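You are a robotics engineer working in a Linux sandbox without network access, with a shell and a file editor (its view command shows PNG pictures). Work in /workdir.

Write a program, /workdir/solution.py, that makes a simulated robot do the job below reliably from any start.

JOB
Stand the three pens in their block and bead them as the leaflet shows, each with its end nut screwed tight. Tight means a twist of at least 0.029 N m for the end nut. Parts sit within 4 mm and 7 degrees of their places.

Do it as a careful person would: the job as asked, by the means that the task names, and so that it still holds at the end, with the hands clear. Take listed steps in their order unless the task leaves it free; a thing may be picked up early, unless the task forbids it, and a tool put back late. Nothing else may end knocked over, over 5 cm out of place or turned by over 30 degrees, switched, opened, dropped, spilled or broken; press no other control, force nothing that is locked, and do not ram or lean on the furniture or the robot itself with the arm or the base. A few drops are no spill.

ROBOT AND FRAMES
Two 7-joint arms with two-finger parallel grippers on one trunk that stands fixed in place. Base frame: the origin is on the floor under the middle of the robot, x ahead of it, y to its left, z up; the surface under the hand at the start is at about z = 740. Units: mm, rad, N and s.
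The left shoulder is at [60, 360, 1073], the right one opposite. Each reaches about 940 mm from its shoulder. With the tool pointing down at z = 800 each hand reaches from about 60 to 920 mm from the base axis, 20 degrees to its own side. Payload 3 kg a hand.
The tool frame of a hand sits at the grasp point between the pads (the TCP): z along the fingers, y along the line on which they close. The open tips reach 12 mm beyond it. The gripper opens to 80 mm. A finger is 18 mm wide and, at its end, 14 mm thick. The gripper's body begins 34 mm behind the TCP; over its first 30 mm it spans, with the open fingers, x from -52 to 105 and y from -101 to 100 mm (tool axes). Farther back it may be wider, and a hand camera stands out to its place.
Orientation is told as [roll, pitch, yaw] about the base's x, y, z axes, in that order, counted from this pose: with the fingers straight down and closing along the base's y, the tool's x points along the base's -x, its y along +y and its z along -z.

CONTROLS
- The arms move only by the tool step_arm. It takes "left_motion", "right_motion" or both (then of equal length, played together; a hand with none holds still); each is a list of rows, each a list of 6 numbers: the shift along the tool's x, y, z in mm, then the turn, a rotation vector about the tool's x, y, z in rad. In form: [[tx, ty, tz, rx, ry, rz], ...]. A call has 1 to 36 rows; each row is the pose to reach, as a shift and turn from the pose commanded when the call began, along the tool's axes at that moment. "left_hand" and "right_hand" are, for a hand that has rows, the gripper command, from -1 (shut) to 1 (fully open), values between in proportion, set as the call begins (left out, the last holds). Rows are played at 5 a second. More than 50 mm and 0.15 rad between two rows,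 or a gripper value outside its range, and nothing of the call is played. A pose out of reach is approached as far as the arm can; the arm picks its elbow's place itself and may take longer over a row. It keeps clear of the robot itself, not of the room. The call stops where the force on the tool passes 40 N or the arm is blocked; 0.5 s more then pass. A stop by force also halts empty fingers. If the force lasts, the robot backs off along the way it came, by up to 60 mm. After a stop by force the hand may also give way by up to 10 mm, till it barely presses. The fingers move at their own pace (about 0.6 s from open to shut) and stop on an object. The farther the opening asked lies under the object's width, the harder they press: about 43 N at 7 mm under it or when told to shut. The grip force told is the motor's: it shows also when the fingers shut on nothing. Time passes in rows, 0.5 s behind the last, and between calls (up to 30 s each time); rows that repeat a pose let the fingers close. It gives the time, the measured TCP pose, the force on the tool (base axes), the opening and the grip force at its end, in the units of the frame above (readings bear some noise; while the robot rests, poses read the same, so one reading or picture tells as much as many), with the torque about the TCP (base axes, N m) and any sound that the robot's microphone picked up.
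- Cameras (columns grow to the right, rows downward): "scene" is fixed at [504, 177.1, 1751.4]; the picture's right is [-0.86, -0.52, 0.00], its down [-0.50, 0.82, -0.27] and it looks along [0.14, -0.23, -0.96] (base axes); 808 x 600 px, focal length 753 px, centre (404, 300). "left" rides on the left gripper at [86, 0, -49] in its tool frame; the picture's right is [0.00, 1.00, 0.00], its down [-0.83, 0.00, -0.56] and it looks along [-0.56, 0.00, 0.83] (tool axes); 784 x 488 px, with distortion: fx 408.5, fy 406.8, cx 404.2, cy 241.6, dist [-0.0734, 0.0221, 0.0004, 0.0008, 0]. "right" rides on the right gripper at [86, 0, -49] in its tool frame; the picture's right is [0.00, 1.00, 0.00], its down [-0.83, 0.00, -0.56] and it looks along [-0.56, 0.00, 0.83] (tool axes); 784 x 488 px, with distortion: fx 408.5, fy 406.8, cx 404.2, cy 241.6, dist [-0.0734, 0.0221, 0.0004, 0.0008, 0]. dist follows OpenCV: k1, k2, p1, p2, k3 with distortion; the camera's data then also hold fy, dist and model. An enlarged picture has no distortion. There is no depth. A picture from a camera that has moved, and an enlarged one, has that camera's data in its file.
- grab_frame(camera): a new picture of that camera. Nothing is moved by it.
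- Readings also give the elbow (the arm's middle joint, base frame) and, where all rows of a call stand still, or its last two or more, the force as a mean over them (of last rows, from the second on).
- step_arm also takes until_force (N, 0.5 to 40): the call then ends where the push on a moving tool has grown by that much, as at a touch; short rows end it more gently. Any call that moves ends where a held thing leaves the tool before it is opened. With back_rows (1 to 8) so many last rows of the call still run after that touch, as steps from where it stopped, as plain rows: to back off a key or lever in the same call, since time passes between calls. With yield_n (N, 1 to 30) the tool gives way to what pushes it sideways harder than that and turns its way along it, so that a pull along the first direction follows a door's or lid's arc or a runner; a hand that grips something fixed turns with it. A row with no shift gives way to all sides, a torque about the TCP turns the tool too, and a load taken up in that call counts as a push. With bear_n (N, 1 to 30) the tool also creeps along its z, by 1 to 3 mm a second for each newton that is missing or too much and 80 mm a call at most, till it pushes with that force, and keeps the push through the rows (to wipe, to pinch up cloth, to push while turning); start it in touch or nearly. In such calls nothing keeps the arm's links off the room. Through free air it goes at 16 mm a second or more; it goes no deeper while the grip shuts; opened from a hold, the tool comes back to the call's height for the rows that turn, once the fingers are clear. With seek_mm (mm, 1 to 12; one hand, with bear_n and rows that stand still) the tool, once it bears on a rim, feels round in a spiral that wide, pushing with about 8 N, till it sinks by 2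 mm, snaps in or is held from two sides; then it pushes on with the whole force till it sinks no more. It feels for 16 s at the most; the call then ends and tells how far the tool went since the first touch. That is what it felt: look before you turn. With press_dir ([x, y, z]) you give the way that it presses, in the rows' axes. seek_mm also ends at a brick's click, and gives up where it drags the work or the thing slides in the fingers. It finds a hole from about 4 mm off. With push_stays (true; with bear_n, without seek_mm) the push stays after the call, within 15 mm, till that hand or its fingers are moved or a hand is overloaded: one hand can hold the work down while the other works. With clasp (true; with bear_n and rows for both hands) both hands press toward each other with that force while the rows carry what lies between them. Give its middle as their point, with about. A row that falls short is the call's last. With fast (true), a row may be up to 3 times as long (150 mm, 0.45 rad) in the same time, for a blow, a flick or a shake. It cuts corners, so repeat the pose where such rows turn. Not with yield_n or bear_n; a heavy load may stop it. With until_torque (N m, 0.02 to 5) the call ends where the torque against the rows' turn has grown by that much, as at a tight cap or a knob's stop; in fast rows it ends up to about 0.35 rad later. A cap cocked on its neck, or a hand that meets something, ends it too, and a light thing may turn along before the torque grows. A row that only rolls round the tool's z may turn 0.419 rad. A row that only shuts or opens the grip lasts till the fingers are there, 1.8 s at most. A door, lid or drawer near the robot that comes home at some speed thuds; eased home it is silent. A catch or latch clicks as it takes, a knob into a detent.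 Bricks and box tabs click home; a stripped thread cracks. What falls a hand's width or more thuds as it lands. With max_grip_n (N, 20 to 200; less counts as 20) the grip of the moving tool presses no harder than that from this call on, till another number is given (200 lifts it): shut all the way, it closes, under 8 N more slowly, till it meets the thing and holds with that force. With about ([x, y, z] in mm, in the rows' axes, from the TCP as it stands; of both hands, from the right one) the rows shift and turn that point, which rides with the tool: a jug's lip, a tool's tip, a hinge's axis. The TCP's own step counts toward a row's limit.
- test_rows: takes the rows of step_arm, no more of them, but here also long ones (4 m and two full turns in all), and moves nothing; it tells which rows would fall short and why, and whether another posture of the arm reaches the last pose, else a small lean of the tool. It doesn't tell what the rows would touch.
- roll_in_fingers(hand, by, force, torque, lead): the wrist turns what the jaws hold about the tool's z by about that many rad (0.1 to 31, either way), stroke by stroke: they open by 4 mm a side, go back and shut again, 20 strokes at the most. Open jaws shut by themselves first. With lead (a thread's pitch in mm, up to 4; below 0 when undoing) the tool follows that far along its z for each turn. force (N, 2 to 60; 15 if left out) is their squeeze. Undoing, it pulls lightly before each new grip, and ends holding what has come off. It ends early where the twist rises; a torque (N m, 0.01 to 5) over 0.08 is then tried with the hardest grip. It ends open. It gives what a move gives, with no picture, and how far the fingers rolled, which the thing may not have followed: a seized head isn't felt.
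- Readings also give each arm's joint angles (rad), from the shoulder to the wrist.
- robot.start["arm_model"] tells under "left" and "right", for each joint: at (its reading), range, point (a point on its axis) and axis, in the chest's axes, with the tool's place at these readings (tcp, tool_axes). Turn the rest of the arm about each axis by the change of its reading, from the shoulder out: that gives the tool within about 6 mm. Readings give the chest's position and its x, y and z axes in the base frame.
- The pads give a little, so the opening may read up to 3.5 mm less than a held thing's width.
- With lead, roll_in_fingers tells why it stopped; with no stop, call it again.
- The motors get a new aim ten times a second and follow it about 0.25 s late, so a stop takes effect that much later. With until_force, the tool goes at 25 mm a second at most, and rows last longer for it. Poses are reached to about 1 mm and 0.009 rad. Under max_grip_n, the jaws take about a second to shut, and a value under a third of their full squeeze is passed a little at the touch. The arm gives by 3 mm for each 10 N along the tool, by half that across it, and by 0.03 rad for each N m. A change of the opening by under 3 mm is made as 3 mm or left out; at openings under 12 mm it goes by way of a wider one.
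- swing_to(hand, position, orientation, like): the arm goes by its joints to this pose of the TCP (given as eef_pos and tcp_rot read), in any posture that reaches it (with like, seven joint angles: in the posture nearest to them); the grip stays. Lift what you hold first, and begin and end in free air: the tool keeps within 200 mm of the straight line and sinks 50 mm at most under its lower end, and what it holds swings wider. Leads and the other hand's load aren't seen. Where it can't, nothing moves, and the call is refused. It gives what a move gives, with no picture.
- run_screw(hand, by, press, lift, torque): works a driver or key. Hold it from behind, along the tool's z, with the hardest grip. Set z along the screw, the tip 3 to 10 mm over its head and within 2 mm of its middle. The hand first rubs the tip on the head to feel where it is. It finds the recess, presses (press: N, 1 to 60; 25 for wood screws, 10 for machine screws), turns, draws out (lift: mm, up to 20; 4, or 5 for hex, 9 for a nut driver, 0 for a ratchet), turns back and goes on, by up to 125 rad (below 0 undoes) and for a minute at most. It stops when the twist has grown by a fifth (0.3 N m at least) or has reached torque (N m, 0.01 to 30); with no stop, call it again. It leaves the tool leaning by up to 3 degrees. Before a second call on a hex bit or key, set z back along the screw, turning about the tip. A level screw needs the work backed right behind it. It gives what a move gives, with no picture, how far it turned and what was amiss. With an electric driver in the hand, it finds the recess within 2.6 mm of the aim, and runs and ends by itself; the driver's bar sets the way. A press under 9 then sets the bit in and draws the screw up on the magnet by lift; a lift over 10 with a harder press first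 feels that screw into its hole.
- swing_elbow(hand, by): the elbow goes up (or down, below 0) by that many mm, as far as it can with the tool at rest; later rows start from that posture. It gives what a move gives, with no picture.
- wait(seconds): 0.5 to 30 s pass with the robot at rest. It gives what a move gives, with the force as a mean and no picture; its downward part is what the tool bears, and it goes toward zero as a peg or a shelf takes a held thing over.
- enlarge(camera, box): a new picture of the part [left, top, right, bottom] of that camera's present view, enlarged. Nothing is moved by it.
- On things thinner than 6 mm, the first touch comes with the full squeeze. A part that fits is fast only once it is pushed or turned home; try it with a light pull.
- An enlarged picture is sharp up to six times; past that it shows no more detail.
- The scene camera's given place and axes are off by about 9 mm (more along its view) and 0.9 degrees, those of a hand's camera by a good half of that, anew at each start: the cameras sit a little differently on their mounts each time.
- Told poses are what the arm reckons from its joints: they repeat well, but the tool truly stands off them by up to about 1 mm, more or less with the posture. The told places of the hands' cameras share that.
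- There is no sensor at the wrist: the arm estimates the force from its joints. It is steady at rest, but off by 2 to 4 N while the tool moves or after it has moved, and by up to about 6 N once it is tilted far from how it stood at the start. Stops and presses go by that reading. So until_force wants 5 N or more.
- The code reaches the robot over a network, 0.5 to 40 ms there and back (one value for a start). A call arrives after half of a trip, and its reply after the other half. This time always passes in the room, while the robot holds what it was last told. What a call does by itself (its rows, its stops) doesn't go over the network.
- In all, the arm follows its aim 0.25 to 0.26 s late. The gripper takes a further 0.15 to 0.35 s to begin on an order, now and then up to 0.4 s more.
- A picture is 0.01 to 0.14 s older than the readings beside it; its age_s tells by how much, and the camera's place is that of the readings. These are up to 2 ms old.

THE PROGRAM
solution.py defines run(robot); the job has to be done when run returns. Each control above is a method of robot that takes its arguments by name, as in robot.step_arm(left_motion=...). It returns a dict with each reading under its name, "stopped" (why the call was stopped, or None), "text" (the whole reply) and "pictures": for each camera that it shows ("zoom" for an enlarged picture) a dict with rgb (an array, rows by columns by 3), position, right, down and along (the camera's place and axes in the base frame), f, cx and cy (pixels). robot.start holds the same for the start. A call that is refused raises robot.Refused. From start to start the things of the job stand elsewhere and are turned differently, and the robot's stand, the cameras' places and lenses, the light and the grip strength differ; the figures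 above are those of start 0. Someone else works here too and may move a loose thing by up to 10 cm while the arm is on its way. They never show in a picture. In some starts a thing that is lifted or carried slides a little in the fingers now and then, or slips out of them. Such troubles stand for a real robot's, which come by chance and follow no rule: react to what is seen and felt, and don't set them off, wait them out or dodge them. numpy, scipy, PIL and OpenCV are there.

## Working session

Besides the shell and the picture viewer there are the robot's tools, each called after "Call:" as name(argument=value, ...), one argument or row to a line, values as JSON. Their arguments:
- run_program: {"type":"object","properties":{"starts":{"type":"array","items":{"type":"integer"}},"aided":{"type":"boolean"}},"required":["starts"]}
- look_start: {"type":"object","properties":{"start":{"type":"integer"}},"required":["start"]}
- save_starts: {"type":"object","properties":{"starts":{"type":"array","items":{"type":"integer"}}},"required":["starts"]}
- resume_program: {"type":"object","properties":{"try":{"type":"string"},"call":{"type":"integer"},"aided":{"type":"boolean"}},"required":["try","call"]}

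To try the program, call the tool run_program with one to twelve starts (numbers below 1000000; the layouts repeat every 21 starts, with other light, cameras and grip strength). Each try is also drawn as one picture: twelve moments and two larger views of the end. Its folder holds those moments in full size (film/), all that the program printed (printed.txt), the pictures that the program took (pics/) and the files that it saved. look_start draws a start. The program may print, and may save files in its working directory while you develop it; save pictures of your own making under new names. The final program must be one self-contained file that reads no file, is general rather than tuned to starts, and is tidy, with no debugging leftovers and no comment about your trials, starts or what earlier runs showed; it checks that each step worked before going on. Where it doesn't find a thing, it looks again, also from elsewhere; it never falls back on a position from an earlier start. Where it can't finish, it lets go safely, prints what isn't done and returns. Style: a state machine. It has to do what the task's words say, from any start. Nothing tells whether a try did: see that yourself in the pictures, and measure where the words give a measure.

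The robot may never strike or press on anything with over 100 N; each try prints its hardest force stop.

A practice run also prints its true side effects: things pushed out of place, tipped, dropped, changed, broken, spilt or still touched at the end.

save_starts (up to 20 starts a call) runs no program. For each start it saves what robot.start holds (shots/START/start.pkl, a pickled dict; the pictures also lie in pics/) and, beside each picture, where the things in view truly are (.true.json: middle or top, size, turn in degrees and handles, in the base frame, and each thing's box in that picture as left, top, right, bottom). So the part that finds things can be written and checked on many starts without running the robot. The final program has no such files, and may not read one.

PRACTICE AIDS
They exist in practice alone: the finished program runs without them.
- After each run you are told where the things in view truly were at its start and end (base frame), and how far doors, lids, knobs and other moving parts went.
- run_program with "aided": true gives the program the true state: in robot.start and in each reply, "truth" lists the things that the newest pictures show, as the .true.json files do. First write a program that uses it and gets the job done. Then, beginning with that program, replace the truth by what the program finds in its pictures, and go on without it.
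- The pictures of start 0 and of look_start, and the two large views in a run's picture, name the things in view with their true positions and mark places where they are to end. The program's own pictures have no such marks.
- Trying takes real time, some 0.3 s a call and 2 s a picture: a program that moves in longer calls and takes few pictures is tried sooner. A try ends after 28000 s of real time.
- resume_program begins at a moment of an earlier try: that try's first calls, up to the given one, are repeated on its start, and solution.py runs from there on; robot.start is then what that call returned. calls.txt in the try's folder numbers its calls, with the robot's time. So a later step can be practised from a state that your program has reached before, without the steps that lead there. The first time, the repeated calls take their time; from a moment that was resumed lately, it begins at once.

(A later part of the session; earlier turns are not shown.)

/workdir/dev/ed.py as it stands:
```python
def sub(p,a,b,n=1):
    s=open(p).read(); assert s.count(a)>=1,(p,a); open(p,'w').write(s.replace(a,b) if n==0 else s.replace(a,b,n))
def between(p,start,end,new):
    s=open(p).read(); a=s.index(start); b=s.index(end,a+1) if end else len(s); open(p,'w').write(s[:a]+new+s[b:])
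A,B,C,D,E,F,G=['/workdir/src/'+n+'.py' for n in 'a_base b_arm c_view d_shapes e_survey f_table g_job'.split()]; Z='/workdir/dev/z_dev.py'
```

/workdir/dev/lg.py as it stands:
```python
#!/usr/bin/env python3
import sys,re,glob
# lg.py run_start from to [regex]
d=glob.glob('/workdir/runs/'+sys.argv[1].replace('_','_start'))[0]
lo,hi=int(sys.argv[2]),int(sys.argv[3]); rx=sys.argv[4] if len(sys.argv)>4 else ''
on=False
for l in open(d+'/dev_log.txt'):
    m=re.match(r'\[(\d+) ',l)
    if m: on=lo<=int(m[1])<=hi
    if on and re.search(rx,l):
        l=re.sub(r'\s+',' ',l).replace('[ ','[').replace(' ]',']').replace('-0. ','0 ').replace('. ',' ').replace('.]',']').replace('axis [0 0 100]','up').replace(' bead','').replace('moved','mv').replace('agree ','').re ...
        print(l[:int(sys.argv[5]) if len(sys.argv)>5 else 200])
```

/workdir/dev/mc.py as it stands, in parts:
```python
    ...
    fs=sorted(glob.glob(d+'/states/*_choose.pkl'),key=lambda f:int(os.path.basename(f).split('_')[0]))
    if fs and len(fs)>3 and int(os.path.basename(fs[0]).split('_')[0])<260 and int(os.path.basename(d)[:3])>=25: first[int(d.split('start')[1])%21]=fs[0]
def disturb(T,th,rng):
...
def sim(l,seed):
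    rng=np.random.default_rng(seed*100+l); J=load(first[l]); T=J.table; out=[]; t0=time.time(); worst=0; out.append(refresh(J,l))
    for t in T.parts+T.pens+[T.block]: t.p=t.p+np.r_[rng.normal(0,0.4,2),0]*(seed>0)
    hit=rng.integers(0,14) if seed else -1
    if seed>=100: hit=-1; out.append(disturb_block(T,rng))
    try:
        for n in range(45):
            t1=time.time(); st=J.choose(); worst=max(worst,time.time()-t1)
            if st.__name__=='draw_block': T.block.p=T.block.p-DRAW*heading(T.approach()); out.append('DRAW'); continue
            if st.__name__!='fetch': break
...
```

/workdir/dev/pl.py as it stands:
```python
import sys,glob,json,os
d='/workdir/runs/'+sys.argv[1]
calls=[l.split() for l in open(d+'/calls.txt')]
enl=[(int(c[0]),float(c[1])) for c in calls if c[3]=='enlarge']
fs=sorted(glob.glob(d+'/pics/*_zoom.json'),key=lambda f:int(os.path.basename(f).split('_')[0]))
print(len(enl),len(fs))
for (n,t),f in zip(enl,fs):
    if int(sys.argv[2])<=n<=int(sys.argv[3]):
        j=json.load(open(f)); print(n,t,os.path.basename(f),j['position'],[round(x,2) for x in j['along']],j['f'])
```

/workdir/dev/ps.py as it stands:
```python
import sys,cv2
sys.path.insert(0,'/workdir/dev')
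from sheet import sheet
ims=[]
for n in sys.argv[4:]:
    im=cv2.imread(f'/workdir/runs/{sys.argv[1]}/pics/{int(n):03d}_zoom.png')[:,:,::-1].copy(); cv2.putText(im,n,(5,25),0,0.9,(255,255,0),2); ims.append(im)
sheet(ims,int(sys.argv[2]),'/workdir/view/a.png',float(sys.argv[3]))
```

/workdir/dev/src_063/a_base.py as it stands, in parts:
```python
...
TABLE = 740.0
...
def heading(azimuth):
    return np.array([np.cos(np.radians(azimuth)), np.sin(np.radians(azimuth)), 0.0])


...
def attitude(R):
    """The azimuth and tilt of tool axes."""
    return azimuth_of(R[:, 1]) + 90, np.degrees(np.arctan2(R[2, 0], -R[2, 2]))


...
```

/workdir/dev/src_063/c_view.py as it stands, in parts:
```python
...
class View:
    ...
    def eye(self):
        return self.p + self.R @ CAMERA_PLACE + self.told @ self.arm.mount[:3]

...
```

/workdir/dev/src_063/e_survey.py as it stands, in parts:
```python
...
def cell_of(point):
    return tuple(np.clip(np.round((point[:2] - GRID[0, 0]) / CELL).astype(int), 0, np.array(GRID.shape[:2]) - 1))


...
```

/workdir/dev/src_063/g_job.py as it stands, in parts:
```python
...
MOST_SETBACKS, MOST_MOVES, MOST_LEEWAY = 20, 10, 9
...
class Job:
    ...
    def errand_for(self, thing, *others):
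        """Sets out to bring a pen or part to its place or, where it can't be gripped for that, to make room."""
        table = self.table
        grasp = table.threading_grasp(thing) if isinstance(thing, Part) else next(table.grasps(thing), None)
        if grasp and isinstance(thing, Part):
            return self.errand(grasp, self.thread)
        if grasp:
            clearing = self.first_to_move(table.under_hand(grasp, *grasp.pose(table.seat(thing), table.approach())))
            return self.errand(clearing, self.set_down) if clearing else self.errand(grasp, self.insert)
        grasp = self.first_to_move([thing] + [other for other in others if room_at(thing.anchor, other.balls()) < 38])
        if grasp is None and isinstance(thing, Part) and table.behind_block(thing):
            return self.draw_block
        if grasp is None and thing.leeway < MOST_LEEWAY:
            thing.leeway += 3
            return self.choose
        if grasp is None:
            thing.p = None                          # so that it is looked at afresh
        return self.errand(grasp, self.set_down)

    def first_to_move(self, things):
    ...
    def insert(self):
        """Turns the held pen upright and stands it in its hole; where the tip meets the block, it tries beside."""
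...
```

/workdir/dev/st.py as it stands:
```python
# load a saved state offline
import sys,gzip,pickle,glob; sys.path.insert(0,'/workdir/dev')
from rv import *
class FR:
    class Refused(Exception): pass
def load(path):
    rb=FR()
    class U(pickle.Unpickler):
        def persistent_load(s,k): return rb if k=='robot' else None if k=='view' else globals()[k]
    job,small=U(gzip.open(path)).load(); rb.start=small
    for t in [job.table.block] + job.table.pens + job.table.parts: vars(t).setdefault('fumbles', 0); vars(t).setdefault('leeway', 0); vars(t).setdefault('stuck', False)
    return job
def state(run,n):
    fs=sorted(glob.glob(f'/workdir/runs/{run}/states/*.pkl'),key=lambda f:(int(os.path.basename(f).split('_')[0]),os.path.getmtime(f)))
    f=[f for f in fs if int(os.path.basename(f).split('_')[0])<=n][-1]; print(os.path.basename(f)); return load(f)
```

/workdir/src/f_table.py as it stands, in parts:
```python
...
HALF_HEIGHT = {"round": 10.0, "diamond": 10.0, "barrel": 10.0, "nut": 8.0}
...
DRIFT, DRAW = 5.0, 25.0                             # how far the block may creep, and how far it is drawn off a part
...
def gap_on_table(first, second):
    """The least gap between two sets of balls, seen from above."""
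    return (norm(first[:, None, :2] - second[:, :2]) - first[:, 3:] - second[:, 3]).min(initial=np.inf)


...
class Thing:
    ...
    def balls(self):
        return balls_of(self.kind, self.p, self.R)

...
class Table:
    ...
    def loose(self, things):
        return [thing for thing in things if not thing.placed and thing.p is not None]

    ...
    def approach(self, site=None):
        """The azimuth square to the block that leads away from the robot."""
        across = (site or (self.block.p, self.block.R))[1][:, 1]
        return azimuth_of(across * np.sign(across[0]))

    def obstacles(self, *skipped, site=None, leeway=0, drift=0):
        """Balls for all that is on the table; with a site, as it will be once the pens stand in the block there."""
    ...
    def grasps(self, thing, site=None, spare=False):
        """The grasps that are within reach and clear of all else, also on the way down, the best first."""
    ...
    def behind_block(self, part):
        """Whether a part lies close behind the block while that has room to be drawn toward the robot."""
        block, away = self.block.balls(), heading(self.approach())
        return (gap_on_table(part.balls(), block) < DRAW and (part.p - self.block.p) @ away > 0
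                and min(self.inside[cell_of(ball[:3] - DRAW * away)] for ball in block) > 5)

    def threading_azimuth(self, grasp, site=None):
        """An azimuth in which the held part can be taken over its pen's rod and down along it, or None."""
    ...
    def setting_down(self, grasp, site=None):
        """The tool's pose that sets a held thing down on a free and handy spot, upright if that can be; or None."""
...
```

```bash
cd /workdir; sed -i 's/; out.append(refresh(J,l))//; s/int(os.path.basename(d)\[:3\])>=25/54<=int(os.path.basename(d)[:3])<=60/' dev/mc.py; nproc; (timeout 550 python3 dev/mc.py 0,1 0 3 7 8 9 > /tmp/m1 2>&1 & timeout 550 python3 dev/mc.py 0,1 10 13 15 18 > /tmp/m2 2>&1 & timeout 550 python3 dev/mc.py 100,101 3 7 8 10 13 18 > /tmp/m3 2>&1 & wait); cat /tmp/m1 /tmp/m2 /tmp/m3 | sed 's/T\[[^]]*\]\/[0-9]*//g' | cut -c1-200
```

```text
2
ok  0 0 mv:green_ro.r.0 mv:steel_nu.r.20 BLOCK>[648.  50.]/16 mv:yellow_r.r.0    lee 0 26s worst 3s
ok  3 0 mv:steel_nu.r.90 mv:steel_nu.r.20 BLOCK>[ 600. -106.]/-0    lee 0 28s worst 4s
ok  7 0 mv:red_diam.r.0 mv:purple_b.l.0 mv:yellow_r.l.0 mv:steel_nu.r.20 BLOCK>[600.  26.]/0    lee 0 34s worst 8s
ok  8 0 mv:steel_nu.r.90 mv:steel_nu.r.20 BLOCK>[612.  26.]/-8    lee 0 25s worst 4s
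ok  9 0 mv:red_diam.r.0 mv:white_di.r.0 mv:steel_nu.r.20 mv:steel_nu.r.90 mv:steel_nu.r.20 BLOCK>[660. -10.]/8    lee 0 35s worst 4s
ok  0 1 mv:green_ro.r.0 mv:steel_nu.r.19 BLOCK>[648.  50.]/16 mv:yellow_r.r.0    DIST white di>[ 636. -110.] lee 0 28s worst 3s
ok  3 1 mv:steel_nu.r.90 mv:steel_nu.r.22 BLOCK>[ 600. -106.]/-0    DIST purple b>[793. 172.] lee 0 32s worst 4s
ok  7 1 mv:red_diam.r.0 mv:purple_b.l.0 mv:yellow_r.l.0 mv:steel_nu.r.16 BLOCK>[600.  26.]/0    DIST red diam>[ 617. -131.] lee 0 28s worst 9s
ok  8 1 mv:steel_nu.r.89 mv:steel_nu.r.18 BLOCK>[612.  26.]/-8    DIST green ro>[820. 386.] lee 0 17s worst 2s
ok  9 1 mv:red_diam.r.0 DIST white di>[672. -71.] mv:white_di.r.0 mv:steel_nu.r.22 mv:steel_nu.r.86 mv:steel_nu.r.21 BLOCK>[660. -10.]/8    lee 0 25s worst 2s
ok  10 0 mv:white_ro.r.0 mv:red_diam.l.0 mv:steel_nu.r.90 mv:steel_nu.r.20 BLOCK>[612.  50.]/0    lee 0 24s worst 2s
ok  13 0 BLOCK>[ 672. -178.]/0 mv:green_ro.r.73 mv:green_ro.r.18    lee 0 26s worst 8s
ok  15 0 mv:white_di.l.0 mv:green_ro.l.0 mv:steel_nu.r.90 mv:steel_nu.r.20 BLOCK>[684.  26.]/8    lee 0 22s worst 2s
ok  18 0 mv:yellow_r.l.0 mv:steel_nu.r.90 mv:steel_nu.r.20 BLOCK>[612.  50.]/-8    lee 0 30s worst 4s
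ok  10 1 DIST white ro>[ 576. -133.] mv:white_ro.r.4 mv:red_diam.l.0 mv:steel_nu.r.89 mv:steel_nu.r.18 BLOCK>[612.  50.]/0    lee 0 26s worst 2s
ok  13 1 BLOCK>[ 672. -178.]/0 DIST green ro>[822. -94.] mv:green_ro.r.17    mv:red_diam.l.0 lee 0 30s worst 9s
ok  15 1 mv:white_di.l.0 mv:green_ro.l.0 mv:steel_nu.r.89 mv:steel_nu.r.21 BLOCK>[684.  26.]/8    DIST white ro>[ 648. -134.] lee 0 25s worst 2s
ok  18 1 mv:yellow_r.l.0 mv:steel_nu.r.88 mv:steel_nu.r.18 BLOCK>[600.  50.]/-0    DIST white ro>[ 596. -208.] lee 0 33s worst 5s
ok  3 100 BDIST [710. 246.]/7 mv:steel_nu.r.90 mv:steel_nu.r.18 BLOCK>[ 600. -106.]/-0    lee 0 28s worst 4s
ok  7 100 BDIST [696. 195.]/-48 mv:red_diam.r.0 mv:purple_b.l.0 mv:yellow_r.l.0 mv:steel_nu.r.15 BLOCK>[600.  26.]/-0    lee 0 34s worst 7s
ok  8 100 BDIST [645. 195.]/-86 mv:steel_nu.r.90 mv:steel_nu.r.21 BLOCK>[612.  26.]/-8    lee 0 24s worst 3s
ok  10 100 BDIST [772. 161.]/10 mv:white_ro.r.1 mv:red_diam.l.0 mv:steel_nu.r.89 mv:steel_nu.r.17 BLOCK>[612.  50.]/0    lee 0 26s worst 2s
ok  13 100 BDIST [792. -67.]/-8 mv:green_ro.r.72 mv:green_ro.l.19 BLOCK>[ 672. -178.]/0    lee 0 38s worst 9s
ok  18 100 BDIST [764. 249.]/-80 mv:yellow_r.l.0 mv:steel_nu.r.87 mv:steel_nu.r.15 BLOCK>[600.  50.]/0    lee 0 32s worst 4s
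ok  3 101 BDIST [699. 211.]/-8 mv:steel_nu.r.90 mv:steel_nu.r.17 BLOCK>[600.  26.]/0    lee 0 31s worst 5s
ok  7 101 BDIST [707. 185.]/-46 mv:red_diam.r.0 mv:purple_b.l.0 mv:yellow_r.l.0 mv:steel_nu.r.20 BLOCK>[600.  26.]/0    lee 0 23s worst 6s
ok  8 101 BDIST [613. 226.]/-88 mv:steel_nu.r.90 mv:steel_nu.r.86 mv:steel_nu.r.18 BLOCK>[612.  26.]/-8    lee 0 19s worst 2s
ok  10 101 BDIST [757. 193.]/-5 mv:white_ro.r.0 mv:red_diam.l.0 mv:steel_nu.r.90 mv:steel_nu.r.23 BLOCK>[600.  50.]/0    lee 0 19s worst 2s
ok  13 101 BDIST [812. -84.]/7 DRAG>[795. -66.] mv:green_ro.r.74 mv:green_ro.l.20 BLOCK>[ 672. -178.]/0    mv:red_diam.l.0 lee 0 35s worst 14s
ok  18 101 BDIST [761. 246.]/-91 mv:yellow_r.l.0 mv:steel_nu.r.89 mv:steel_nu.r.18 BLOCK>[600.  50.]/-0    lee 0 21s worst 3s
```

```bash
cd /workdir; for r in 054_115 054_116 056_124 056_133 057_143 057_145 057_146 060_150 060_155 060_158; do d=runs/${r%_*}_start${r#*_}; grep "does not go onto" $d/dev_log.txt | while read l; do n=$(echo $l | sed 's/\[\([0-9]*\) .*/\1/'); echo "== $r $l"; python3 dev/lg.py $r $((n-62)) $n . 170 | awk '/ fetch /{buf=""} {buf=buf"\n"$0} END{print buf}' | grep -v "grip\|lift $\|^$" | head -8 | cut -c1-150; done; done 2>&1 | head -110
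```

```text
== 054_115 [960 1234s] SETBACK the yellow round bead does not go onto the rod
[905 1182s] fetch yellow round left [694.1 75.2 755.1] [30 -12] off [0.5 0 4.4] 
[909 1191s] loc 1 [695 76.4 750.8] mv [1.2 1.4 0] up 0.92 | yellow round err [1 1.4 0.8] t 0 
[914 1196s] loc 1 [694.8 76.6 750.9] mv [-0.1 0.1 0.1] axis [2 2.7 99.9] 0.78 | yellow round err [0.8 0.6 0.9] t 0 
[916 1198s] loc 1 [694.8 76.8 780.3] mv [-0.1 0.1 -0] axis [2 2.3 100] 0.83 | yellow round err [0.8 0.8 0.3] t 0 
[916 1198s] thread yellow round left [695.1 76.6 754.9] [30 -12.1] off [0.6 0 4.1] 
[923 1206s] loc 2 [603 59.3 873.5] mv [0.8 1.9 0.2] axis [-0.8 -1.1 100] 0.84 | red diamond err [-1 0.3 13.5] t 0 
[924 1206s] loc 1 [622.2 99.8 934.9] mv [-0.1 -0.1 1.3] axis [5.7 1.1 99.8] 0.96 | yellow round err [-0.8 0.8 0.9] t 13 
[929 1212s] STOP step_arm stopped in row 3 (left hand): until_force [603 58.9 909.6] 
== 054_116 [583 687s] SETBACK the yellow round bead does not go onto the rod
[523 632s] fetch yellow round left [755 82.9 753.5] [15 0] off [0 0 2.1] 
[530 643s] loc 1 [756.9 82.8 751.3] mv [1.9 -0.1 -0.1] up 0.93 | yellow round err [0.9 -0.2 1.3] t 0 
[535 648s] loc 1 [756.9 82.8 750.7] mv [0 0.1 -0.6] axis [2.1 0.2 100] 0.78 | yellow round err [0.9 0.8 0.7] t 0 
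[537 650s] loc 1 [756.6 83 780.9] mv [0 0 0] axis [2.1 0.2 100] 0.78 | yellow round err [0.6 0 0.9] t 0 
[537 650s] thread yellow round left [757 82.7 753.6] [15.1 -0.3] off [-0.1 0 2.3] 
[546 660s] loc 2 [636.9 95.1 873.3] mv [-1.6 -0.6 0.9] axis [1.1 0.2 100] 0.81 | red diamond err [-0.1 0.1 13.3] t 0 
[547 660s] loc 1 [659.4 134.5 933.2] mv [0 0 -0.3] axis [3 -0.8 100] 0.66 | yellow round err [-0.6 0.5 0.2] t 14 
[552 665s] STOP step_arm stopped in row 4 (left hand): until_force [637.1 95.4 903.3] 
== 056_124 [742 915s] SETBACK the green round bead does not go onto the rod
[686 862s] fetch green round right [714.7 -5.4 755.1] [0 -12] off [0.5 0 4.4] 
[691 871s] loc 1 [714.5 -5.2 750.7] mv [0.3 0.2 0.1] up 0.84 | green round err [0.5 -0.2 0.7] t 0 
[697 877s] loc 1 [714.5 -5.4 750.4] mv [0 0 -0.3] axis [1.8 0 100] 0.77 | green round err [0.5 0.6 0.4] t 0 
[699 878s] loc 1 [715.1 -5.3 781.1] mv [0 0 -0.1] axis [0.6 0 100] 0.86 | green round err [1.1 0.7 1.1] t 0 
[699 878s] thread green round right [714.6 -5.5 754.7] [0 -11.9] off [0.8 0 3.9] 
[707 888s] loc 2 [627.6 24.7 873.2] mv [-2.9 -1.7 0.5] axis [3.9 1.1 99.9] 0.78 | white diamond err [0.6 0.7 13.2] t 2 
[708 888s] loc 1 [597.5 61.1 933.3] mv [0.1 0 0.6] axis [1.6 -0.5 100] 0.77 | green round err [-0.5 0.1 0.3] t 8 
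[714 895s] STOP step_arm stopped in row 6 (right hand): until_force [628.7 25.9 900.6] 
== 056_133 [893 1174s] SETBACK the white round bead does not go onto the rod
[837 1114s] fetch white round right [598.5 -138.2 753.5] [240 0] off [0 0 2.9] 
[845 1132s] loc 1 [598.3 -139 750.6] mv [-0.1 -0.8 -0] up 0.91 | white round err [-0.7 -1 0.6] t 0 
[850 1137s] loc 1 [598.2 -138.9 750.7] mv [0.1 0 0.1] axis [-0.2 -1 100] 0.84 | white round err [-0.8 -0.9 0.7] t 0 
[852 1138s] loc 1 [598.1 -139 781.5] mv [0 0 0] axis [-0.5 -1.5 100] 0.69 | white round err [-0.9 -1 0.5] t 0 
[852 1138s] thread white round right [598.2 -138.8 753] [239.9 0] off [0.1 0 2.4] 
[859 1146s] loc 2 [648.9 109 840.9] mv [-0.8 0.9 -0.8] axis [0 -0.2 100] 0.81 | pink pen err [-0.1 0 18.9] t 0 
[860 1146s] loc 1 [626.1 147 933.6] mv [0 0 -1.5] axis [-1.8 -1.6 100] 0.52 | white round err [-1.9 -1 0.6] t 17 
[865 1151s] STOP step_arm stopped in row 3 (right hand): until_force [649.5 110.1 910.7] 
== 056_133 [1054 1368s] SETBACK the orange round bead does not go onto the rod
[1001 1318s] fetch orange round right [657.9 -258.2 753.5] [195 0] off [0 0 3.4] 
[1004 1324s] loc 1 [657.3 -258.3 750.1] mv [-0.6 -0.1 -0] up 0.89 | orange round err [-0.7 -0.3 0.1] t 0 
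[1010 1330s] loc 1 [657.3 -258.3 749.9] mv [0 -0.1 -0.2] axis [2.5 -0.1 100] 0.72 | orange round err [-0.7 -0.3 -0.1] t 0 
[1012 1332s] loc 1 [658 -258.4 780.5] mv [0 0 0.3] axis [-1.3 0 100] 0.72 | orange round err [-1 -0.4 0.5] t 0 
[1012 1332s] thread orange round right [657.2 -258.3 753.4] [194.9 0.3] off [-0.1 0 3.3] 
[1019 1339s] loc 2 [628.1 -29.6 841.1] mv [-1.6 -0.2 -0.6] axis [0.4 0.4 100] 0.71 | black pen err [0.1 -0.6 19.1] t 0 
[1020 1339s] loc 1 [610.2 11.8 932.1] mv [-0.1 0 -1.8] axis [11.8 1.8 99.3] 0.74 | orange round err [-0.8 -0.2 0.1] t 50 
[1025 1345s] STOP step_arm stopped in row 3 (right hand): until_force [628.1 -30.3 911.8] 
== 057_143 [787 1000s] SETBACK the green round bead does not go onto the rod
[734 950s] fetch green round left [624.5 239.7 753.5] [120 0] off [0 0 2.6] 
[737 955s] loc 1 [624.6 240.3 750.8] mv [0 0.5 -0.1] up 0.86 | green round err [-0.4 0.3 0.8] t 0 
[743 962s] loc 1 [624.3 240.1 750.3] mv [0 0 -0.5] axis [0 -0.3 100] 0.98 | green round err [0.3 0.1 0.3] t 0 
[745 964s] loc 1 [624.6 240.2 781.1] mv [0 0 0.3] axis [-0.4 -0.3 100] 0.98 | green round err [-0.4 0.2 0.1] t 0 
[745 964s] thread green round left [624.1 240.5 753.6] [119.9 -0] off [-0.4 0 2.8] 
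[752 971s] loc 2 [663 47.5 873.1] mv [-1 0.8 0.6] axis [2.2 -2 100] 0.83 | white diamond err [0 -0.5 13.1] t 1 
[753 971s] loc 1 [686.5 86.9 933.5] mv [0 0 -0.3] axis [-0.2 -0.4 100] 0.97 | green round err [-0.5 -0.1 0.5] t 7 
[758 977s] STOP step_arm stopped in row 6 (left hand): until_force [663.7 46.8 897.5] 
== 057_145 [473 649s] SETBACK the white round bead does not go onto the rod
[415 588s] fetch white round right [605.3 -259.6 753.5] [195 0] off [0 0 3.1] 
[422 602s] loc 1 [604.9 -259.9 750.5] mv [-0.4 -0.2 0] up 0.93 | white round err [-0.1 -0.9 0.5] t 0 
[429 609s] loc 1 [605 -260.4 750.2] mv [0 0 -0.3] axis [0.7 -0.3 100] 0.75 | white round err [0 -0.4 0.2] t 0 
[431 610s] loc 1 [605.1 -260.3 779.8] mv [0 0 -0] axis [0.7 -0.2 100] 0.76 | white round err [0.1 -0.3 0.8] t 0 
[431 610s] thread white round right [605.1 -260.3 754.2] [195.1 -0.4] off [0.1 0 3.7] 
[439 620s] loc 2 [615.4 96.1 840.7] mv [-1.1 0.6 -0.6] axis [0.4 0.1 100] 0.83 | pink pen err [0.4 0.1 18.7] t 0 
[440 620s] loc 1 [591 133.5 935.6] mv [0 0 2.7] axis [2.2 2.3 99.9] 0.61 | white round err [-1 -0.5 0.6] t 21 
[445 626s] STOP step_arm stopped in row 3 (right hand): until_force [616.2 96.5 908.1] 
== 057_146 [567 767s] SETBACK the blue barrel bead does not go onto the rod
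[516 714s] fetch blue barrel right [868.1 -237.7 755.1] [165 -12] off [0.4 0 4.2] 
[519 722s] loc 1 [867.4 -236.3 750.9] mv [-1.1 1.5 -0.1] up 0.81 | blue barrel err [-1.6 -0.3 0.9] t 0 
[525 728s] loc 1 [867.3 -236.5 750.1] mv [0 0 -0.8] up 0.72 | blue barrel err [-1.7 -0.5 0.1] t 0 
[527 729s] loc 1 [867.5 -236.5 780.1] mv [0 0 -0] axis [0.3 -0.1 100] 0.67 | blue barrel err [-1.5 -0.5 0.1] t 0 
[527 729s] thread blue barrel right [866.8 -236.4 755.6] [165.1 -12] off [0.5 0 4.7] 
[534 738s] loc 2 [648.1 49 840.9] mv [-0.6 -0.3 -0.9] axis [0.5 0.2 100] 0.80 | teal pen err [0.1 0 18.9] t 0 
[535 738s] loc 1 [619.2 84 932.3] mv [0 0 -0] axis [1 0.1 100] 0.67 | blue barrel err [-1.8 -2 0.3] t 0 
[540 744s] STOP step_arm stopped in row 3 (right hand): until_force [648.3 48.9 911.5] 
== 060_150 [689 819s] SETBACK the yellow round bead does not go onto the rod
[634 769s] fetch yellow round left [789 117.4 753.5] [165 0] off [0 0 3.9] 
[637 775s] loc 1 [788.6 117.7 749.7] mv [-0.4 0.3 0.1] up 0.91 | yellow round err [-0.4 -0.3 -0.3] t 0 
[642 780s] loc 1 [788.7 117.9 749.9] mv [0 -0.1 0.2] axis [-1.2 -0.8 100] 0.81 | yellow round err [-1.3 -1.1 -0.1] t 0 
[644 781s] loc 1 [788.3 118.1 779.8] mv [0 -0.1 0.1] axis [-1.9 0.1 100] 0.85 | yellow round err [-0.7 -0.9 -0.2] t 0 
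[644 781s] thread yellow round left [788.8 117.9 753.9] [165 -0.2] off [0.1 0 4.2] 
[651 789s] loc 2 [601.1 62.4 873.5] mv [-1.9 -2.6 1.1] axis [0.5 1.4 100] 0.83 | red diamond err [-0.9 0.4 13.5] t 0 
[652 789s] loc 1 [628 99.9 933.7] mv [0 0 0.9] axis [3.4 1.9 99.9] 0.67 | yellow round err [-1 -0.1 0.7] t 8 
[657 795s] STOP step_arm stopped in row 7 (left hand): until_force [601.7 63.2 897.3] 
== 060_155 [594 725s] SETBACK the orange round bead does not go onto the rod
[546 682s] fetch orange round right [649.7 -231.8 753.5] [210 0] off [0 0 3.6] 
[549 687s] loc 1 [649.8 -231.9 749.9] mv [0.1 -0.1 0.1] up 0.91 | orange round err [0.8 0.1 -0.1] t 0 
[554 692s] loc 1 [649.7 -231.9 749.9] mv [0 0 0] axis [1.1 0.3 100] 0.79 | orange round err [-0.3 0.1 -0.1] t 0 
[556 693s] loc 1 [649.9 -231.7 779.5] mv [0 0 0] axis [0.3 1 100] 0.76 | orange round err [-0.1 0.3 0.5] t 0 
[556 693s] thread orange round right [650.1 -231.7 753.5] [210.2 -0.2] off [0.4 0 3.6] 
[563 700s] loc 2 [614.1 -44.2 841.6] mv [-1.4 -0.1 0.7] axis [0.3 0.2 100] 0.73 | black pen err [0.1 -0.2 19.6] t 0 
[564 700s] loc 1 [596.3 -4 933.3] mv [0 -0.1 0.4] axis [1.9 -2.6 99.9] 0.71 | orange round err [0.3 0 0.3] t 18 
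[567 704s] STOP step_arm stopped in row 4 (right hand): until_force [614.9 -43.7 909.6] 
== 060_158 [408 493s] SETBACK the white round bead does not go onto the rod
[350 434s] fetch white round right [663.4 -304.6 753.5] [180 0] off [0 0 3.8] 
[358 447s] loc 1 [663.2 -304.7 749.8] mv [-0.2 -0.2 0.1] up 0.93 | white round err [-0.8 -0.7 -0.2] t 0 
[364 453s] loc 1 [663.2 -304.4 750.2] mv [0 0 0.4] axis [-1 0 100] 0.75 | white round err [-0.8 -0.4 0.2] t 0 
[366 454s] loc 1 [663.6 -304.3 779.9] mv [0 0 0] axis [-0.7 0 100] 0.75 | white round err [-0.4 -0.3 -0.1] t 0 
[366 454s] thread white round right [663 -304.4 754] [179.9 -0] off [-0.2 0 4.2] 
[373 463s] loc 2 [637.1 93.5 841.5] mv [-0.9 -0.9 0.3] axis [0.1 0 100] 0.83 | pink pen err [-0.9 -0.5 19.5] t 0 
[374 463s] loc 1 [614.2 133.4 932.3] mv [-0.1 0 -0.1] axis [1.2 -0.6 100] 0.78 | white round err [-0.8 -0.6 0.3] t 0 
[380 470s] STOP step_arm stopped in row 6 (right hand): until_force [637.8 94 901.7] 
```

```bash
cd /workdir; python3 dev/pl.py 063_start172 0 2000 | sed 's/_zoom.json//' > /tmp/p172; awk '$6+0>1100 && $5+0<-370' /tmp/p172 | cut -d' ' -f1-3 | tr '\n' ';'; echo; awk '$1>=1270 && $1<=1440' /tmp/p172 | awk '$6+0<1100'
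```

```text
3 4.0 003;382 466.9 426;687 842.8 742;739 911.9 795;823 1039.7 885;875 1106.8 938;926 1172.8 990;977 1240.3 1042;1028 1304.3 1094;1079 1369.8 1146;1130 1441.0 1198;1181 1505.8 1250;1232 1570.4 1302;1283 1635.2 1354;1334 1697.9 1405;
1271 1617.6 1341 [467.1, -58.6, 959.0] [0.86, 0.01, -0.51] 733.8
1275 1623.1 1345 [644.8, -128.8, 975.6] [0.5, 0.26, -0.82] 2398.8
1277 1624.6 1347 [590.0, -21.4, 976.0] [0.5, 0.25, -0.83] 2393.8
1300 1656.0 1371 [486.6, -106.4, 1002.4] [0.57, 0.01, -0.82] 792.0
1302 1657.5 1373 [485.6, 14.1, 1002.6] [0.56, 0.0, -0.83] 782.1
1308 1665.3 1379 [468.2, -38.9, 960.0] [0.86, 0.01, -0.51] 764.7
1310 1666.6 1381 [466.5, 80.0, 959.1] [0.86, 0.02, -0.51] 756.0
1316 1674.8 1387 [468.7, -110.0, 958.9] [0.86, 0.01, -0.51] 742.5
1318 1676.3 1389 [466.4, 10.5, 960.1] [0.86, 0.01, -0.51] 736.9
1320 1678.6 1391 [470.8, -180.7, 958.1] [0.86, 0.02, -0.51] 739.6
1322 1680.1 1393 [467.7, -59.5, 959.5] [0.86, 0.01, -0.51] 736.9
1326 1685.7 1397 [643.1, -128.5, 975.0] [0.5, 0.26, -0.82] 2415.8
1328 1687.2 1399 [588.1, -21.1, 976.7] [0.5, 0.25, -0.83] 2422.1
1351 1719.9 1423 [486.6, -104.9, 1003.0] [0.56, -0.0, -0.83] 792.3
1353 1721.2 1425 [484.9, 13.7, 1002.5] [0.57, 0.01, -0.82] 782.1
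1359 1730.4 1431 [469.1, -38.5, 959.1] [0.86, 0.01, -0.51] 761.7
1361 1731.7 1433 [467.3, 80.4, 959.0] [0.86, 0.01, -0.51] 759.1
1367 1739.9 1439 [469.4, -109.5, 958.6] [0.86, 0.01, -0.51] 742.5
1369 1741.4 1441 [466.8, 10.6, 959.0] [0.86, 0.01, -0.51] 736.9
1371 1743.5 1443 [471.7, -180.4, 957.9] [0.86, 0.02, -0.51] 739.3
1373 1745.0 1445 [468.2, -58.9, 958.7] [0.86, 0.01, -0.51] 736.9
1377 1750.5 1449 [645.3, -128.5, 975.5] [0.5, 0.26, -0.83] 2417.4
1379 1752.0 1451 [590.6, -20.9, 976.0] [0.5, 0.25, -0.83] 2409.4
1388 1767.9 1460 [837.1, 19.1, 857.7] [-0.54, -0.15, -0.83] 1121.5
1394 1774.1 1466 [837.8, 18.8, 802.7] [-0.54, -0.15, -0.83] 934.8
1396 1775.3 1468 [838.0, 18.8, 832.5] [-0.54, -0.15, -0.83] 939.4
1408 1799.7 1480 [501.6, 165.4, 974.4] [0.54, -0.16, -0.83] 2427.4
1410 1801.2 1482 [535.8, 280.8, 973.3] [0.54, -0.16, -0.82] 2424.8
1414 1806.2 1486 [579.9, 202.2, 856.6] [0.55, -0.15, -0.82] 1114.3
1419 1811.3 1492 [580.2, 202.9, 802.3] [0.55, -0.15, -0.82] 933.2
1421 1812.8 1494 [580.1, 202.4, 831.8] [0.55, -0.15, -0.82] 938.3
1425 1818.6 1498 [557.7, -37.5, 983.9] [0.47, -0.32, -0.82] 1127.2
1427 1820.0 1500 [608.2, 37.1, 983.6] [0.47, -0.32, -0.82] 1124.3
1428 1820.4 1501 [608.3, 37.0, 983.7] [0.47, -0.32, -0.82] 938.3
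1435 1827.9 1508 [582.4, 2.1, 988.4] [0.46, -0.32, -0.83] 1779.0
1440 1835.5 1513 [715.1, 184.4, 840.3] [-0.0, -0.72, -0.69] 1221.6
```

```bash
cd /workdir; python3 dev/ps.py 063_start172 3 0.62 1371 1373 1397 1399 1449 1451 1460 1466 1468; sed -n '/^class Thing/,/^class Grasp/p' src/f_table.py | head -75
```

```text
class Thing:
    """Something on the table. Its place is None while it has to be looked for."""

    def __init__(self, colour, kind):
        self.colour, self.kind = colour, kind
        self.p, self.R = None, np.eye(3)
        self.placed, self.moves = False, 0
        self.leeway = 0                             # how far the fingers may nudge its neighbours to get at it
        self.real = self                            # in a copy made for planning: the thing that it stands for

    def __str__(self):
        return f"{self.colour} {self.kind}" + " bead" * (self.kind in ("round", "diamond", "barrel"))

    @property
    def axis(self):
        return self.R[:, 2]

    @property
    def upright(self):
        return self.axis[2] > 0.99

    def point(self, height):
        return self.p + height * self.axis

    @property
    def anchor(self):
        """The point at which it is best gripped."""
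        return self.point(GRIP_HEIGHT.get(self.kind, 0))

    def span_at(self, point):
        """How wide it is at a point, and how far the fingers open to take it there."""
        kind = "rod" if self.kind == "pen" and (point - self.p) @ self.axis > BARREL_END else self.kind
        return WIDTH[kind], OPENING[kind]

    def covers(self, point, size):
        """Whether points lie over a rectangle of a size around it."""
        if self.p is None:
            return np.zeros(point.shape[:-1], bool)
        return (np.abs((point[..., :2] - self.p[:2]) @ self.R[:2, :2]) < size[:2] / 2).all(axis=-1)

    def balls(self):
        return balls_of(self.kind, self.p, self.R)

    def settled(self, p, R, standing):
        """A copy of it, for planning, as it comes to rest on the table after it is let go in a pose."""
        twin = copy.copy(self)
        twin.p = at_height(p, TABLE + (HALF_HEIGHT[self.kind] if standing else WIDTH[self.kind] / 2))
        twin.R = np.eye(3) if standing else pointing(heading(azimuth_of(R[:, 2]))) if self.kind == "nut" else R
        return twin


class Part(Thing):
    """A bead or nut, which belongs at a certain height on a certain pen."""

    def __init__(self, name, pen, layer):
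        super().__init__(*name.split())
        self.pen, self.layer = pen, layer
        self.release = max(SEATS[layer] + 1.5, PEN_LENGTH - THREAD_DEPTH)


class Pen(Thing):
    def __init__(self, colour, slot):
        super().__init__(colour, "pen")
        self.slot, self.tight = slot, False
        self.parts = [Part(name, self, layer) for layer, name in enumerate(PATTERN[colour] + ("steel nut",))]

    def shape(self, count, pieces=5):
        """The topmost pieces of the standing pen with so many parts on it."""
        solids = [lathe([(5.5, HOLE_DEPTH + 1), (5.5, BARREL_END)])]
        solids += [SHAPES[part.kind].solids[0] + seat * UP for part, seat in zip(self.parts[:count], SEATS)]
        solids += [rod(SEATS[count] - 10)] if count < 4 else []
        return Shape(solids[-pieces:], step=0.8)


class Grasp:
```

View /workdir/view/a.png

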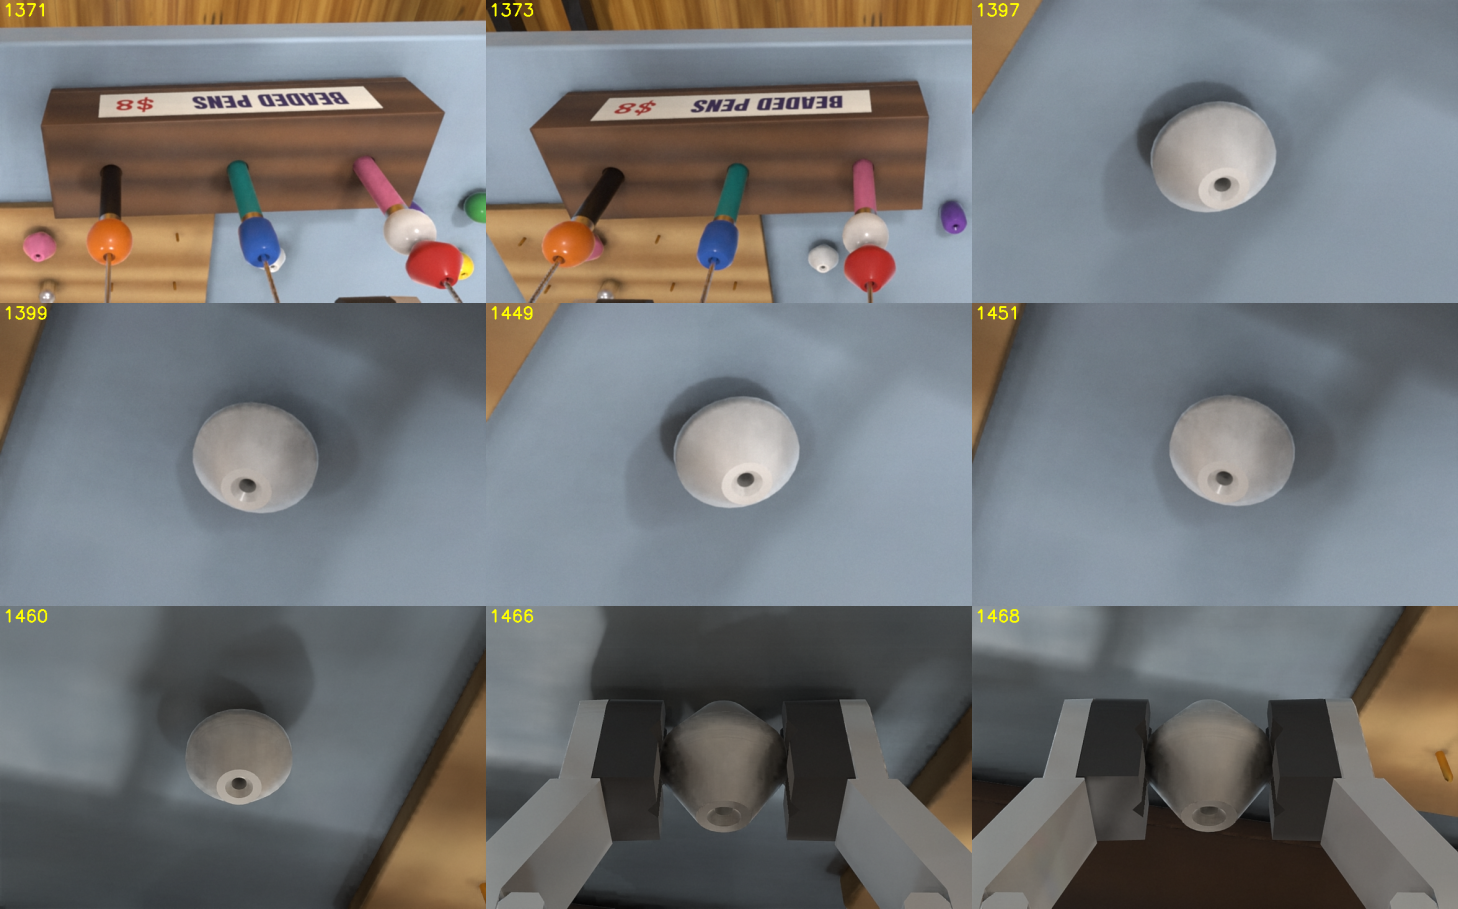

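```bash
cd /workdir; sed -n '/^def reachable/,/^def low_way/p' src/f_table.py; cat > dev/dz.py <<'E'
# dead zones for a moved part while the pens stand
import os; os.environ['OMP_NUM_THREADS']=os.environ['OPENBLAS_NUM_THREADS']='1'
import sys,time; sys.path.insert(0,'/workdir/dev')
from st import *
from multiprocessing import Pool
cv2.setNumThreads(1)
def base(run,k=4):
    for f in sorted(glob.glob(f'/workdir/runs/{run}/states/*_choose.pkl'),key=lambda f:int(os.path.basename(f).split('_')[0])):
        J=load(f)
        if sum(p.placed for p in J.table.parts)>=k: return f
def probe(a):
    f,x,y,which=a; J=load(f); T=J.table; T.left.shunned=[]; T.right.shunned=[]; th=next(p for p in T.parts if not p.placed and p.kind==which)
    p=np.array([x,y,TABLE+HALF_HEIGHT[th.kind]])
    if T.inside[cell_of(p)]<12 or gap_on_table(np.r_[p,11][None],T.obstacles(th))<1: return '.'
    th.p,th.R=p,np.eye(3); T.site=(T.block.p,T.block.R)
    for _ in range(6):
        try: s=J.errand_for(th,*[q for q in T.loose(T.parts) if q is not th])
        except Setback: return 'X'
        if s.__name__=='draw_block': return 'D'
        if s.__name__=='fetch': return ('t' if J.purpose==J.thread else 'm' if J.grasp.thing is th else 'o') if not th.leeway else 'l'
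if __name__=='__main__':
    f=base(sys.argv[1]); T=load(f).table; print(f,T.block.p,T.approach())
    xs=eval(sys.argv[2]); ys=eval(sys.argv[3]); t=time.time()
    R=Pool(2).map(probe,[(f,x,y,(sys.argv[4:]+['diamond'])[0]) for x in xs for y in ys],1)
    print('y',ys)
    for i,x in enumerate(xs): print(x,' '.join(R[i*len(ys):(i+1)*len(ys)]))
    print(time.time()-t)
E
timeout 560 python3 dev/dz.py 060_start151 "range(695,800,10)" "range(-30,131,20)"
```

```text
def reachable(arm, p, R, balls, stretched=False):
    """Whether the arm has an easy posture for a pose, with its links clear of the table and of the balls."""
    posture, strain = arm.posture(p, R, stretched)
    if strain > 6 or posture[12] < TABLE + 70:
        return False
    if any(norm(p[:2] - q[:2]) < 25 and norm(turn_between(R, Q)) < 0.3 for q, Q in arm.shunned):
        return False
    gaps = [distance_to_line(balls[:, :3], start, end) - balls[:, 3] for start, end in arm.links(p, R, posture)]
    return np.min(gaps, initial=np.inf) > (54 if stretched else 64)


def fits(arm, p, R, opening, balls, margin):
    return clearance(p, R, opening, balls) > margin and reachable(arm, p, R, balls)


def low_way(arm, course, balls, levels):
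/workdir/runs/060_start151/states/625_choose.pkl [648.07 -46.47 738.49] -0.28675535089740667
y range(-30, 131, 20)
695 D D m m t t . t .
705 D m m t t . . t .
715 D t t t t . . t .
725 l t t t t m . t .
735 l t t t t t t t t
745 l t t t t t t t .
755 l X t t t t t t .
765 t t t t t t t t .
775 t t t t t t t t .
785 t t t t t t t t t
795 t t t t t t t t t
8.109933376312256
```

```bash
cd /workdir; cat > /tmp/d.py <<'E'
import sys; sys.path.insert(0,'/workdir/dev')
from dz import *
f=base('060_start151')
for x,y in((755,-10),(745,-10),(765,-10),(755,10)):
    J=load(f); T=J.table; th=next(p for p in T.parts if not p.placed and p.kind=='diamond'); th.p,th.R=np.array([x,y,750.]),np.eye(3); T.site=(T.block.p,T.block.R)
    for lee in (0,9):
        th.leeway=lee
        G=list(T.grasps(th)); S=list(T.grasps(th,spare=True))
        print(x,y,lee,len(G),len(S),[(g.arm.side[0],*np.round(attitude(g.R)).astype(int).tolist(),T.threading_azimuth(g) is not None,T.setting_down(g) is not None) for g in G[:7]])
print(T.board.p)
E
python3 /tmp/d.py
```

```text
755 -10 0 0 0 []
755 -10 9 0 0 []
745 -10 0 1 0 [('r', -30, -12, True, True)]
745 -10 9 1 0 [('r', -30, -12, True, True)]
765 -10 0 3 7 [('r', 120, 12, True, True), ('r', -60, -12, True, True), ('r', 60, 0, True, True)]
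765 -10 9 3 7 [('r', 120, 12, True, True), ('r', -60, -12, True, True), ('r', 60, 0, True, True)]
755 10 0 4 0 [('l', 225, 12, True, True), ('l', 45, -12, True, True), ('r', 120, 12, True, True), ('r', -60, -12, True, True)]
755 10 9 4 0 [('l', 225, 12, True, True), ('l', 45, -12, True, True), ('r', 120, 12, True, True), ('r', -60, -12, True, True)]
[ 779.96 -145.68  740.  ]
```

```bash
cd /workdir; cat >> dev/dz.py <<'E'
E
cat > /tmp/dz2.py <<'E'
import sys; sys.path.insert(0,'/workdir/dev')
from dz import *
from collections import Counter
if __name__=='__main__':
  for run in sys.argv[1:]:
    f=base(run); T=load(f).table; b=T.block.p; t=time.time()
    P=[(x,y) for x in np.arange(b[0]+42,b[0]+150,9).round() for y in np.arange(b[1]-160,b[1]+161,16).round()]
    R=Pool(2).map(probe,[(f,x,y,'diamond') for x,y in P],4)
    print(run,b[:2].round(),round(T.approach()),dict(Counter(R)),'X at',[(int(x-b[0]),int(y-b[1])) for (x,y),r in zip(P,R) if r=='X'],round(time.time()-t),flush=True)
E
timeout 570 python3 /tmp/dz2.py 060_start151 060_start148 060_start149 060_start157 060_start155 060_start156 057_start139 057_start145 057_start147 057_start142
```

```text
060_start151 [648. -46.] 0 {'m': 4, 't': 94, 'o': 2, '.': 143, 'D': 2, 'l': 6, 'X': 1} X at [(104, 32)] 10
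060_start148 [650.  26.] 0 {'.': 41, 'm': 8, 't': 196, 'o': 5, 'l': 2} X at [] 15
060_start149 [685.  38.] 8 {'.': 35, 't': 132, 'D': 18, 'm': 17, 'X': 48, 'l': 2} X at [(69, 0), (78, -64), (78, -48), (78, -32), (78, -16), (78, 0), (78, 15), (87, -64), (87, -48), (87, -32), (87, -16), (87, 0), (87, 15), (96, -64), (96, -48), (96, -32), (96, -16), (96, 0), (96, 31), (105, -64), (105, -48), (105, -32), (105, -16), (105, 0), (105, 15), (105, 47), (114, -80), (114, -64), (114, -48), (114, -32), (114, -16), (114, 0), (114, 15), (123, -80), (123, -64), (123, -48), (123, -32), (123, -16), (132, -80), (132, -64), (132, -48), (132, -32), (132, -16), (141, -96), (141, -80), (141, -64), (141, -48), (141, -32)] 74
060_start157 [613.  49.] 8 {'.': 101, 'm': 9, 't': 128, 'l': 11, 'o': 3} X at [] 15
060_start155 [625.  25.] -8 {'.': 142, 't': 98, 'D': 2, 'm': 6, 'l': 4} X at [] 8Traceback (most recent call last):
  File "/tmp/dz2.py", line 6, in <module>
    f=base(run); T=load(f).table; b=T.block.p; t=time.time()
                   ~~~~^^^
  File "/workdir/dev/st.py", line 10, in load
    job,small=U(gzip.open(path)).load(); rb.start=small
                ~~~~~~~~~^^^^^^
    raise TypeError("filename must be a str or bytes object, or a file")
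TypeError: filename must be a str or bytes object, or a file
```

```bash
cd /workdir; python3 - <<'E'
import sys
sys.path.insert(0,'dev')
from ed import *
sub(G,'''        if grasp is None and isinstance(thing, Part) and table.behind_block(thing):
            return self.draw_block
        if grasp is None and thing.leeway < MOST_LEEWAY:
            thing.leeway += 3
            return self.choose
''','''        if grasp is None and thing.leeway < MOST_LEEWAY:
            thing.leeway += 3
            return self.choose
        if grasp is None and isinstance(thing, Part) and table.behind_block(thing):
            thing.leeway = 0
            return self.draw_block
''')
sub(F,'''        """Whether a part lies close behind the block while that has room to be drawn toward the robot."""
        block, away = self.block.balls(), heading(self.approach())
        return (gap_on_table(part.balls(), block) < DRAW and (part.p - self.block.p) @ away > 0
''','''        """Whether a part lies behind the block while that has room to be drawn toward the robot."""
        block, away = self.block.balls(), heading(self.approach())
        return (gap_on_table(part.balls(), block) < 180 and (part.p - self.block.p) @ away > 0
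''')
sub('dev/dz.py','''    for _ in range(6):''','''    n=0
    for _ in range(30):''')
sub('dev/dz.py','''except Setback: return 'X\'''','''except Setback: return 'X%d'%n''')
sub('dev/dz.py','''if s.__name__=='draw_block': return 'D\'''','''if s.__name__=='draw_block': n+=1; T.block.p=T.block.p-DRAW*heading(T.approach()); T.site=(T.block.p,T.block.R)
        if s.__name__=='fetch' and n: return 'D%d'%n''')
E
sed -i "s/if r=='X'\]/if r[0]=='X']/; s/b\[0\]+150,9/b[0]+200,12/; s/b\[1\]+161,16/b[1]+161,20/" /tmp/dz2.py; timeout 570 python3 /tmp/dz2.py 060_start151 060_start149 057_start139 057_start145 057_start147 057_start142
```

```text
060_start151 [648. -46.] 0 {'m': 8, 'o': 1, '.': 134, 't': 88, 'l': 6, 'D1': 1} X at [] 13
060_start149 [685.  38.] 8 {'.': 19, 't': 118, 'D1': 37, 'm': 29, 'D2': 12, 'l': 3, 'D3': 5, 'X3': 1, 'X2': 11, 'X1': 3} X at [(186, -80), (186, -60), (186, -40), (186, -20), (186, 0), (186, 19), (198, -100), (198, -80), (198, -60), (198, -40), (198, -20), (198, 0), (198, 19), (198, 39), (198, 59)] 172
057_start139 [ 671. -104.] 8 {'.': 76, 'D1': 12, 'm': 31, 't': 109, 'l': 6, 'D2': 1, 'X1': 3} X at [(197, 40), (197, 60), (197, 80)] 72
057_start145 [624.  26.] 7 {'.': 58, 'm': 7, 't': 166, 'o': 5, 'l': 2} X at [] 17
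057_start147 [648.  50.] 17 {'t': 169, 'm': 21, '.': 44, 'l': 1, 'D1': 3} X at [] 27
057_start142 [638.  50.] -8 {'.': 44, 't': 174, 'm': 12, 'l': 5, 'D1': 1, 'o': 2} X at [] 24
```

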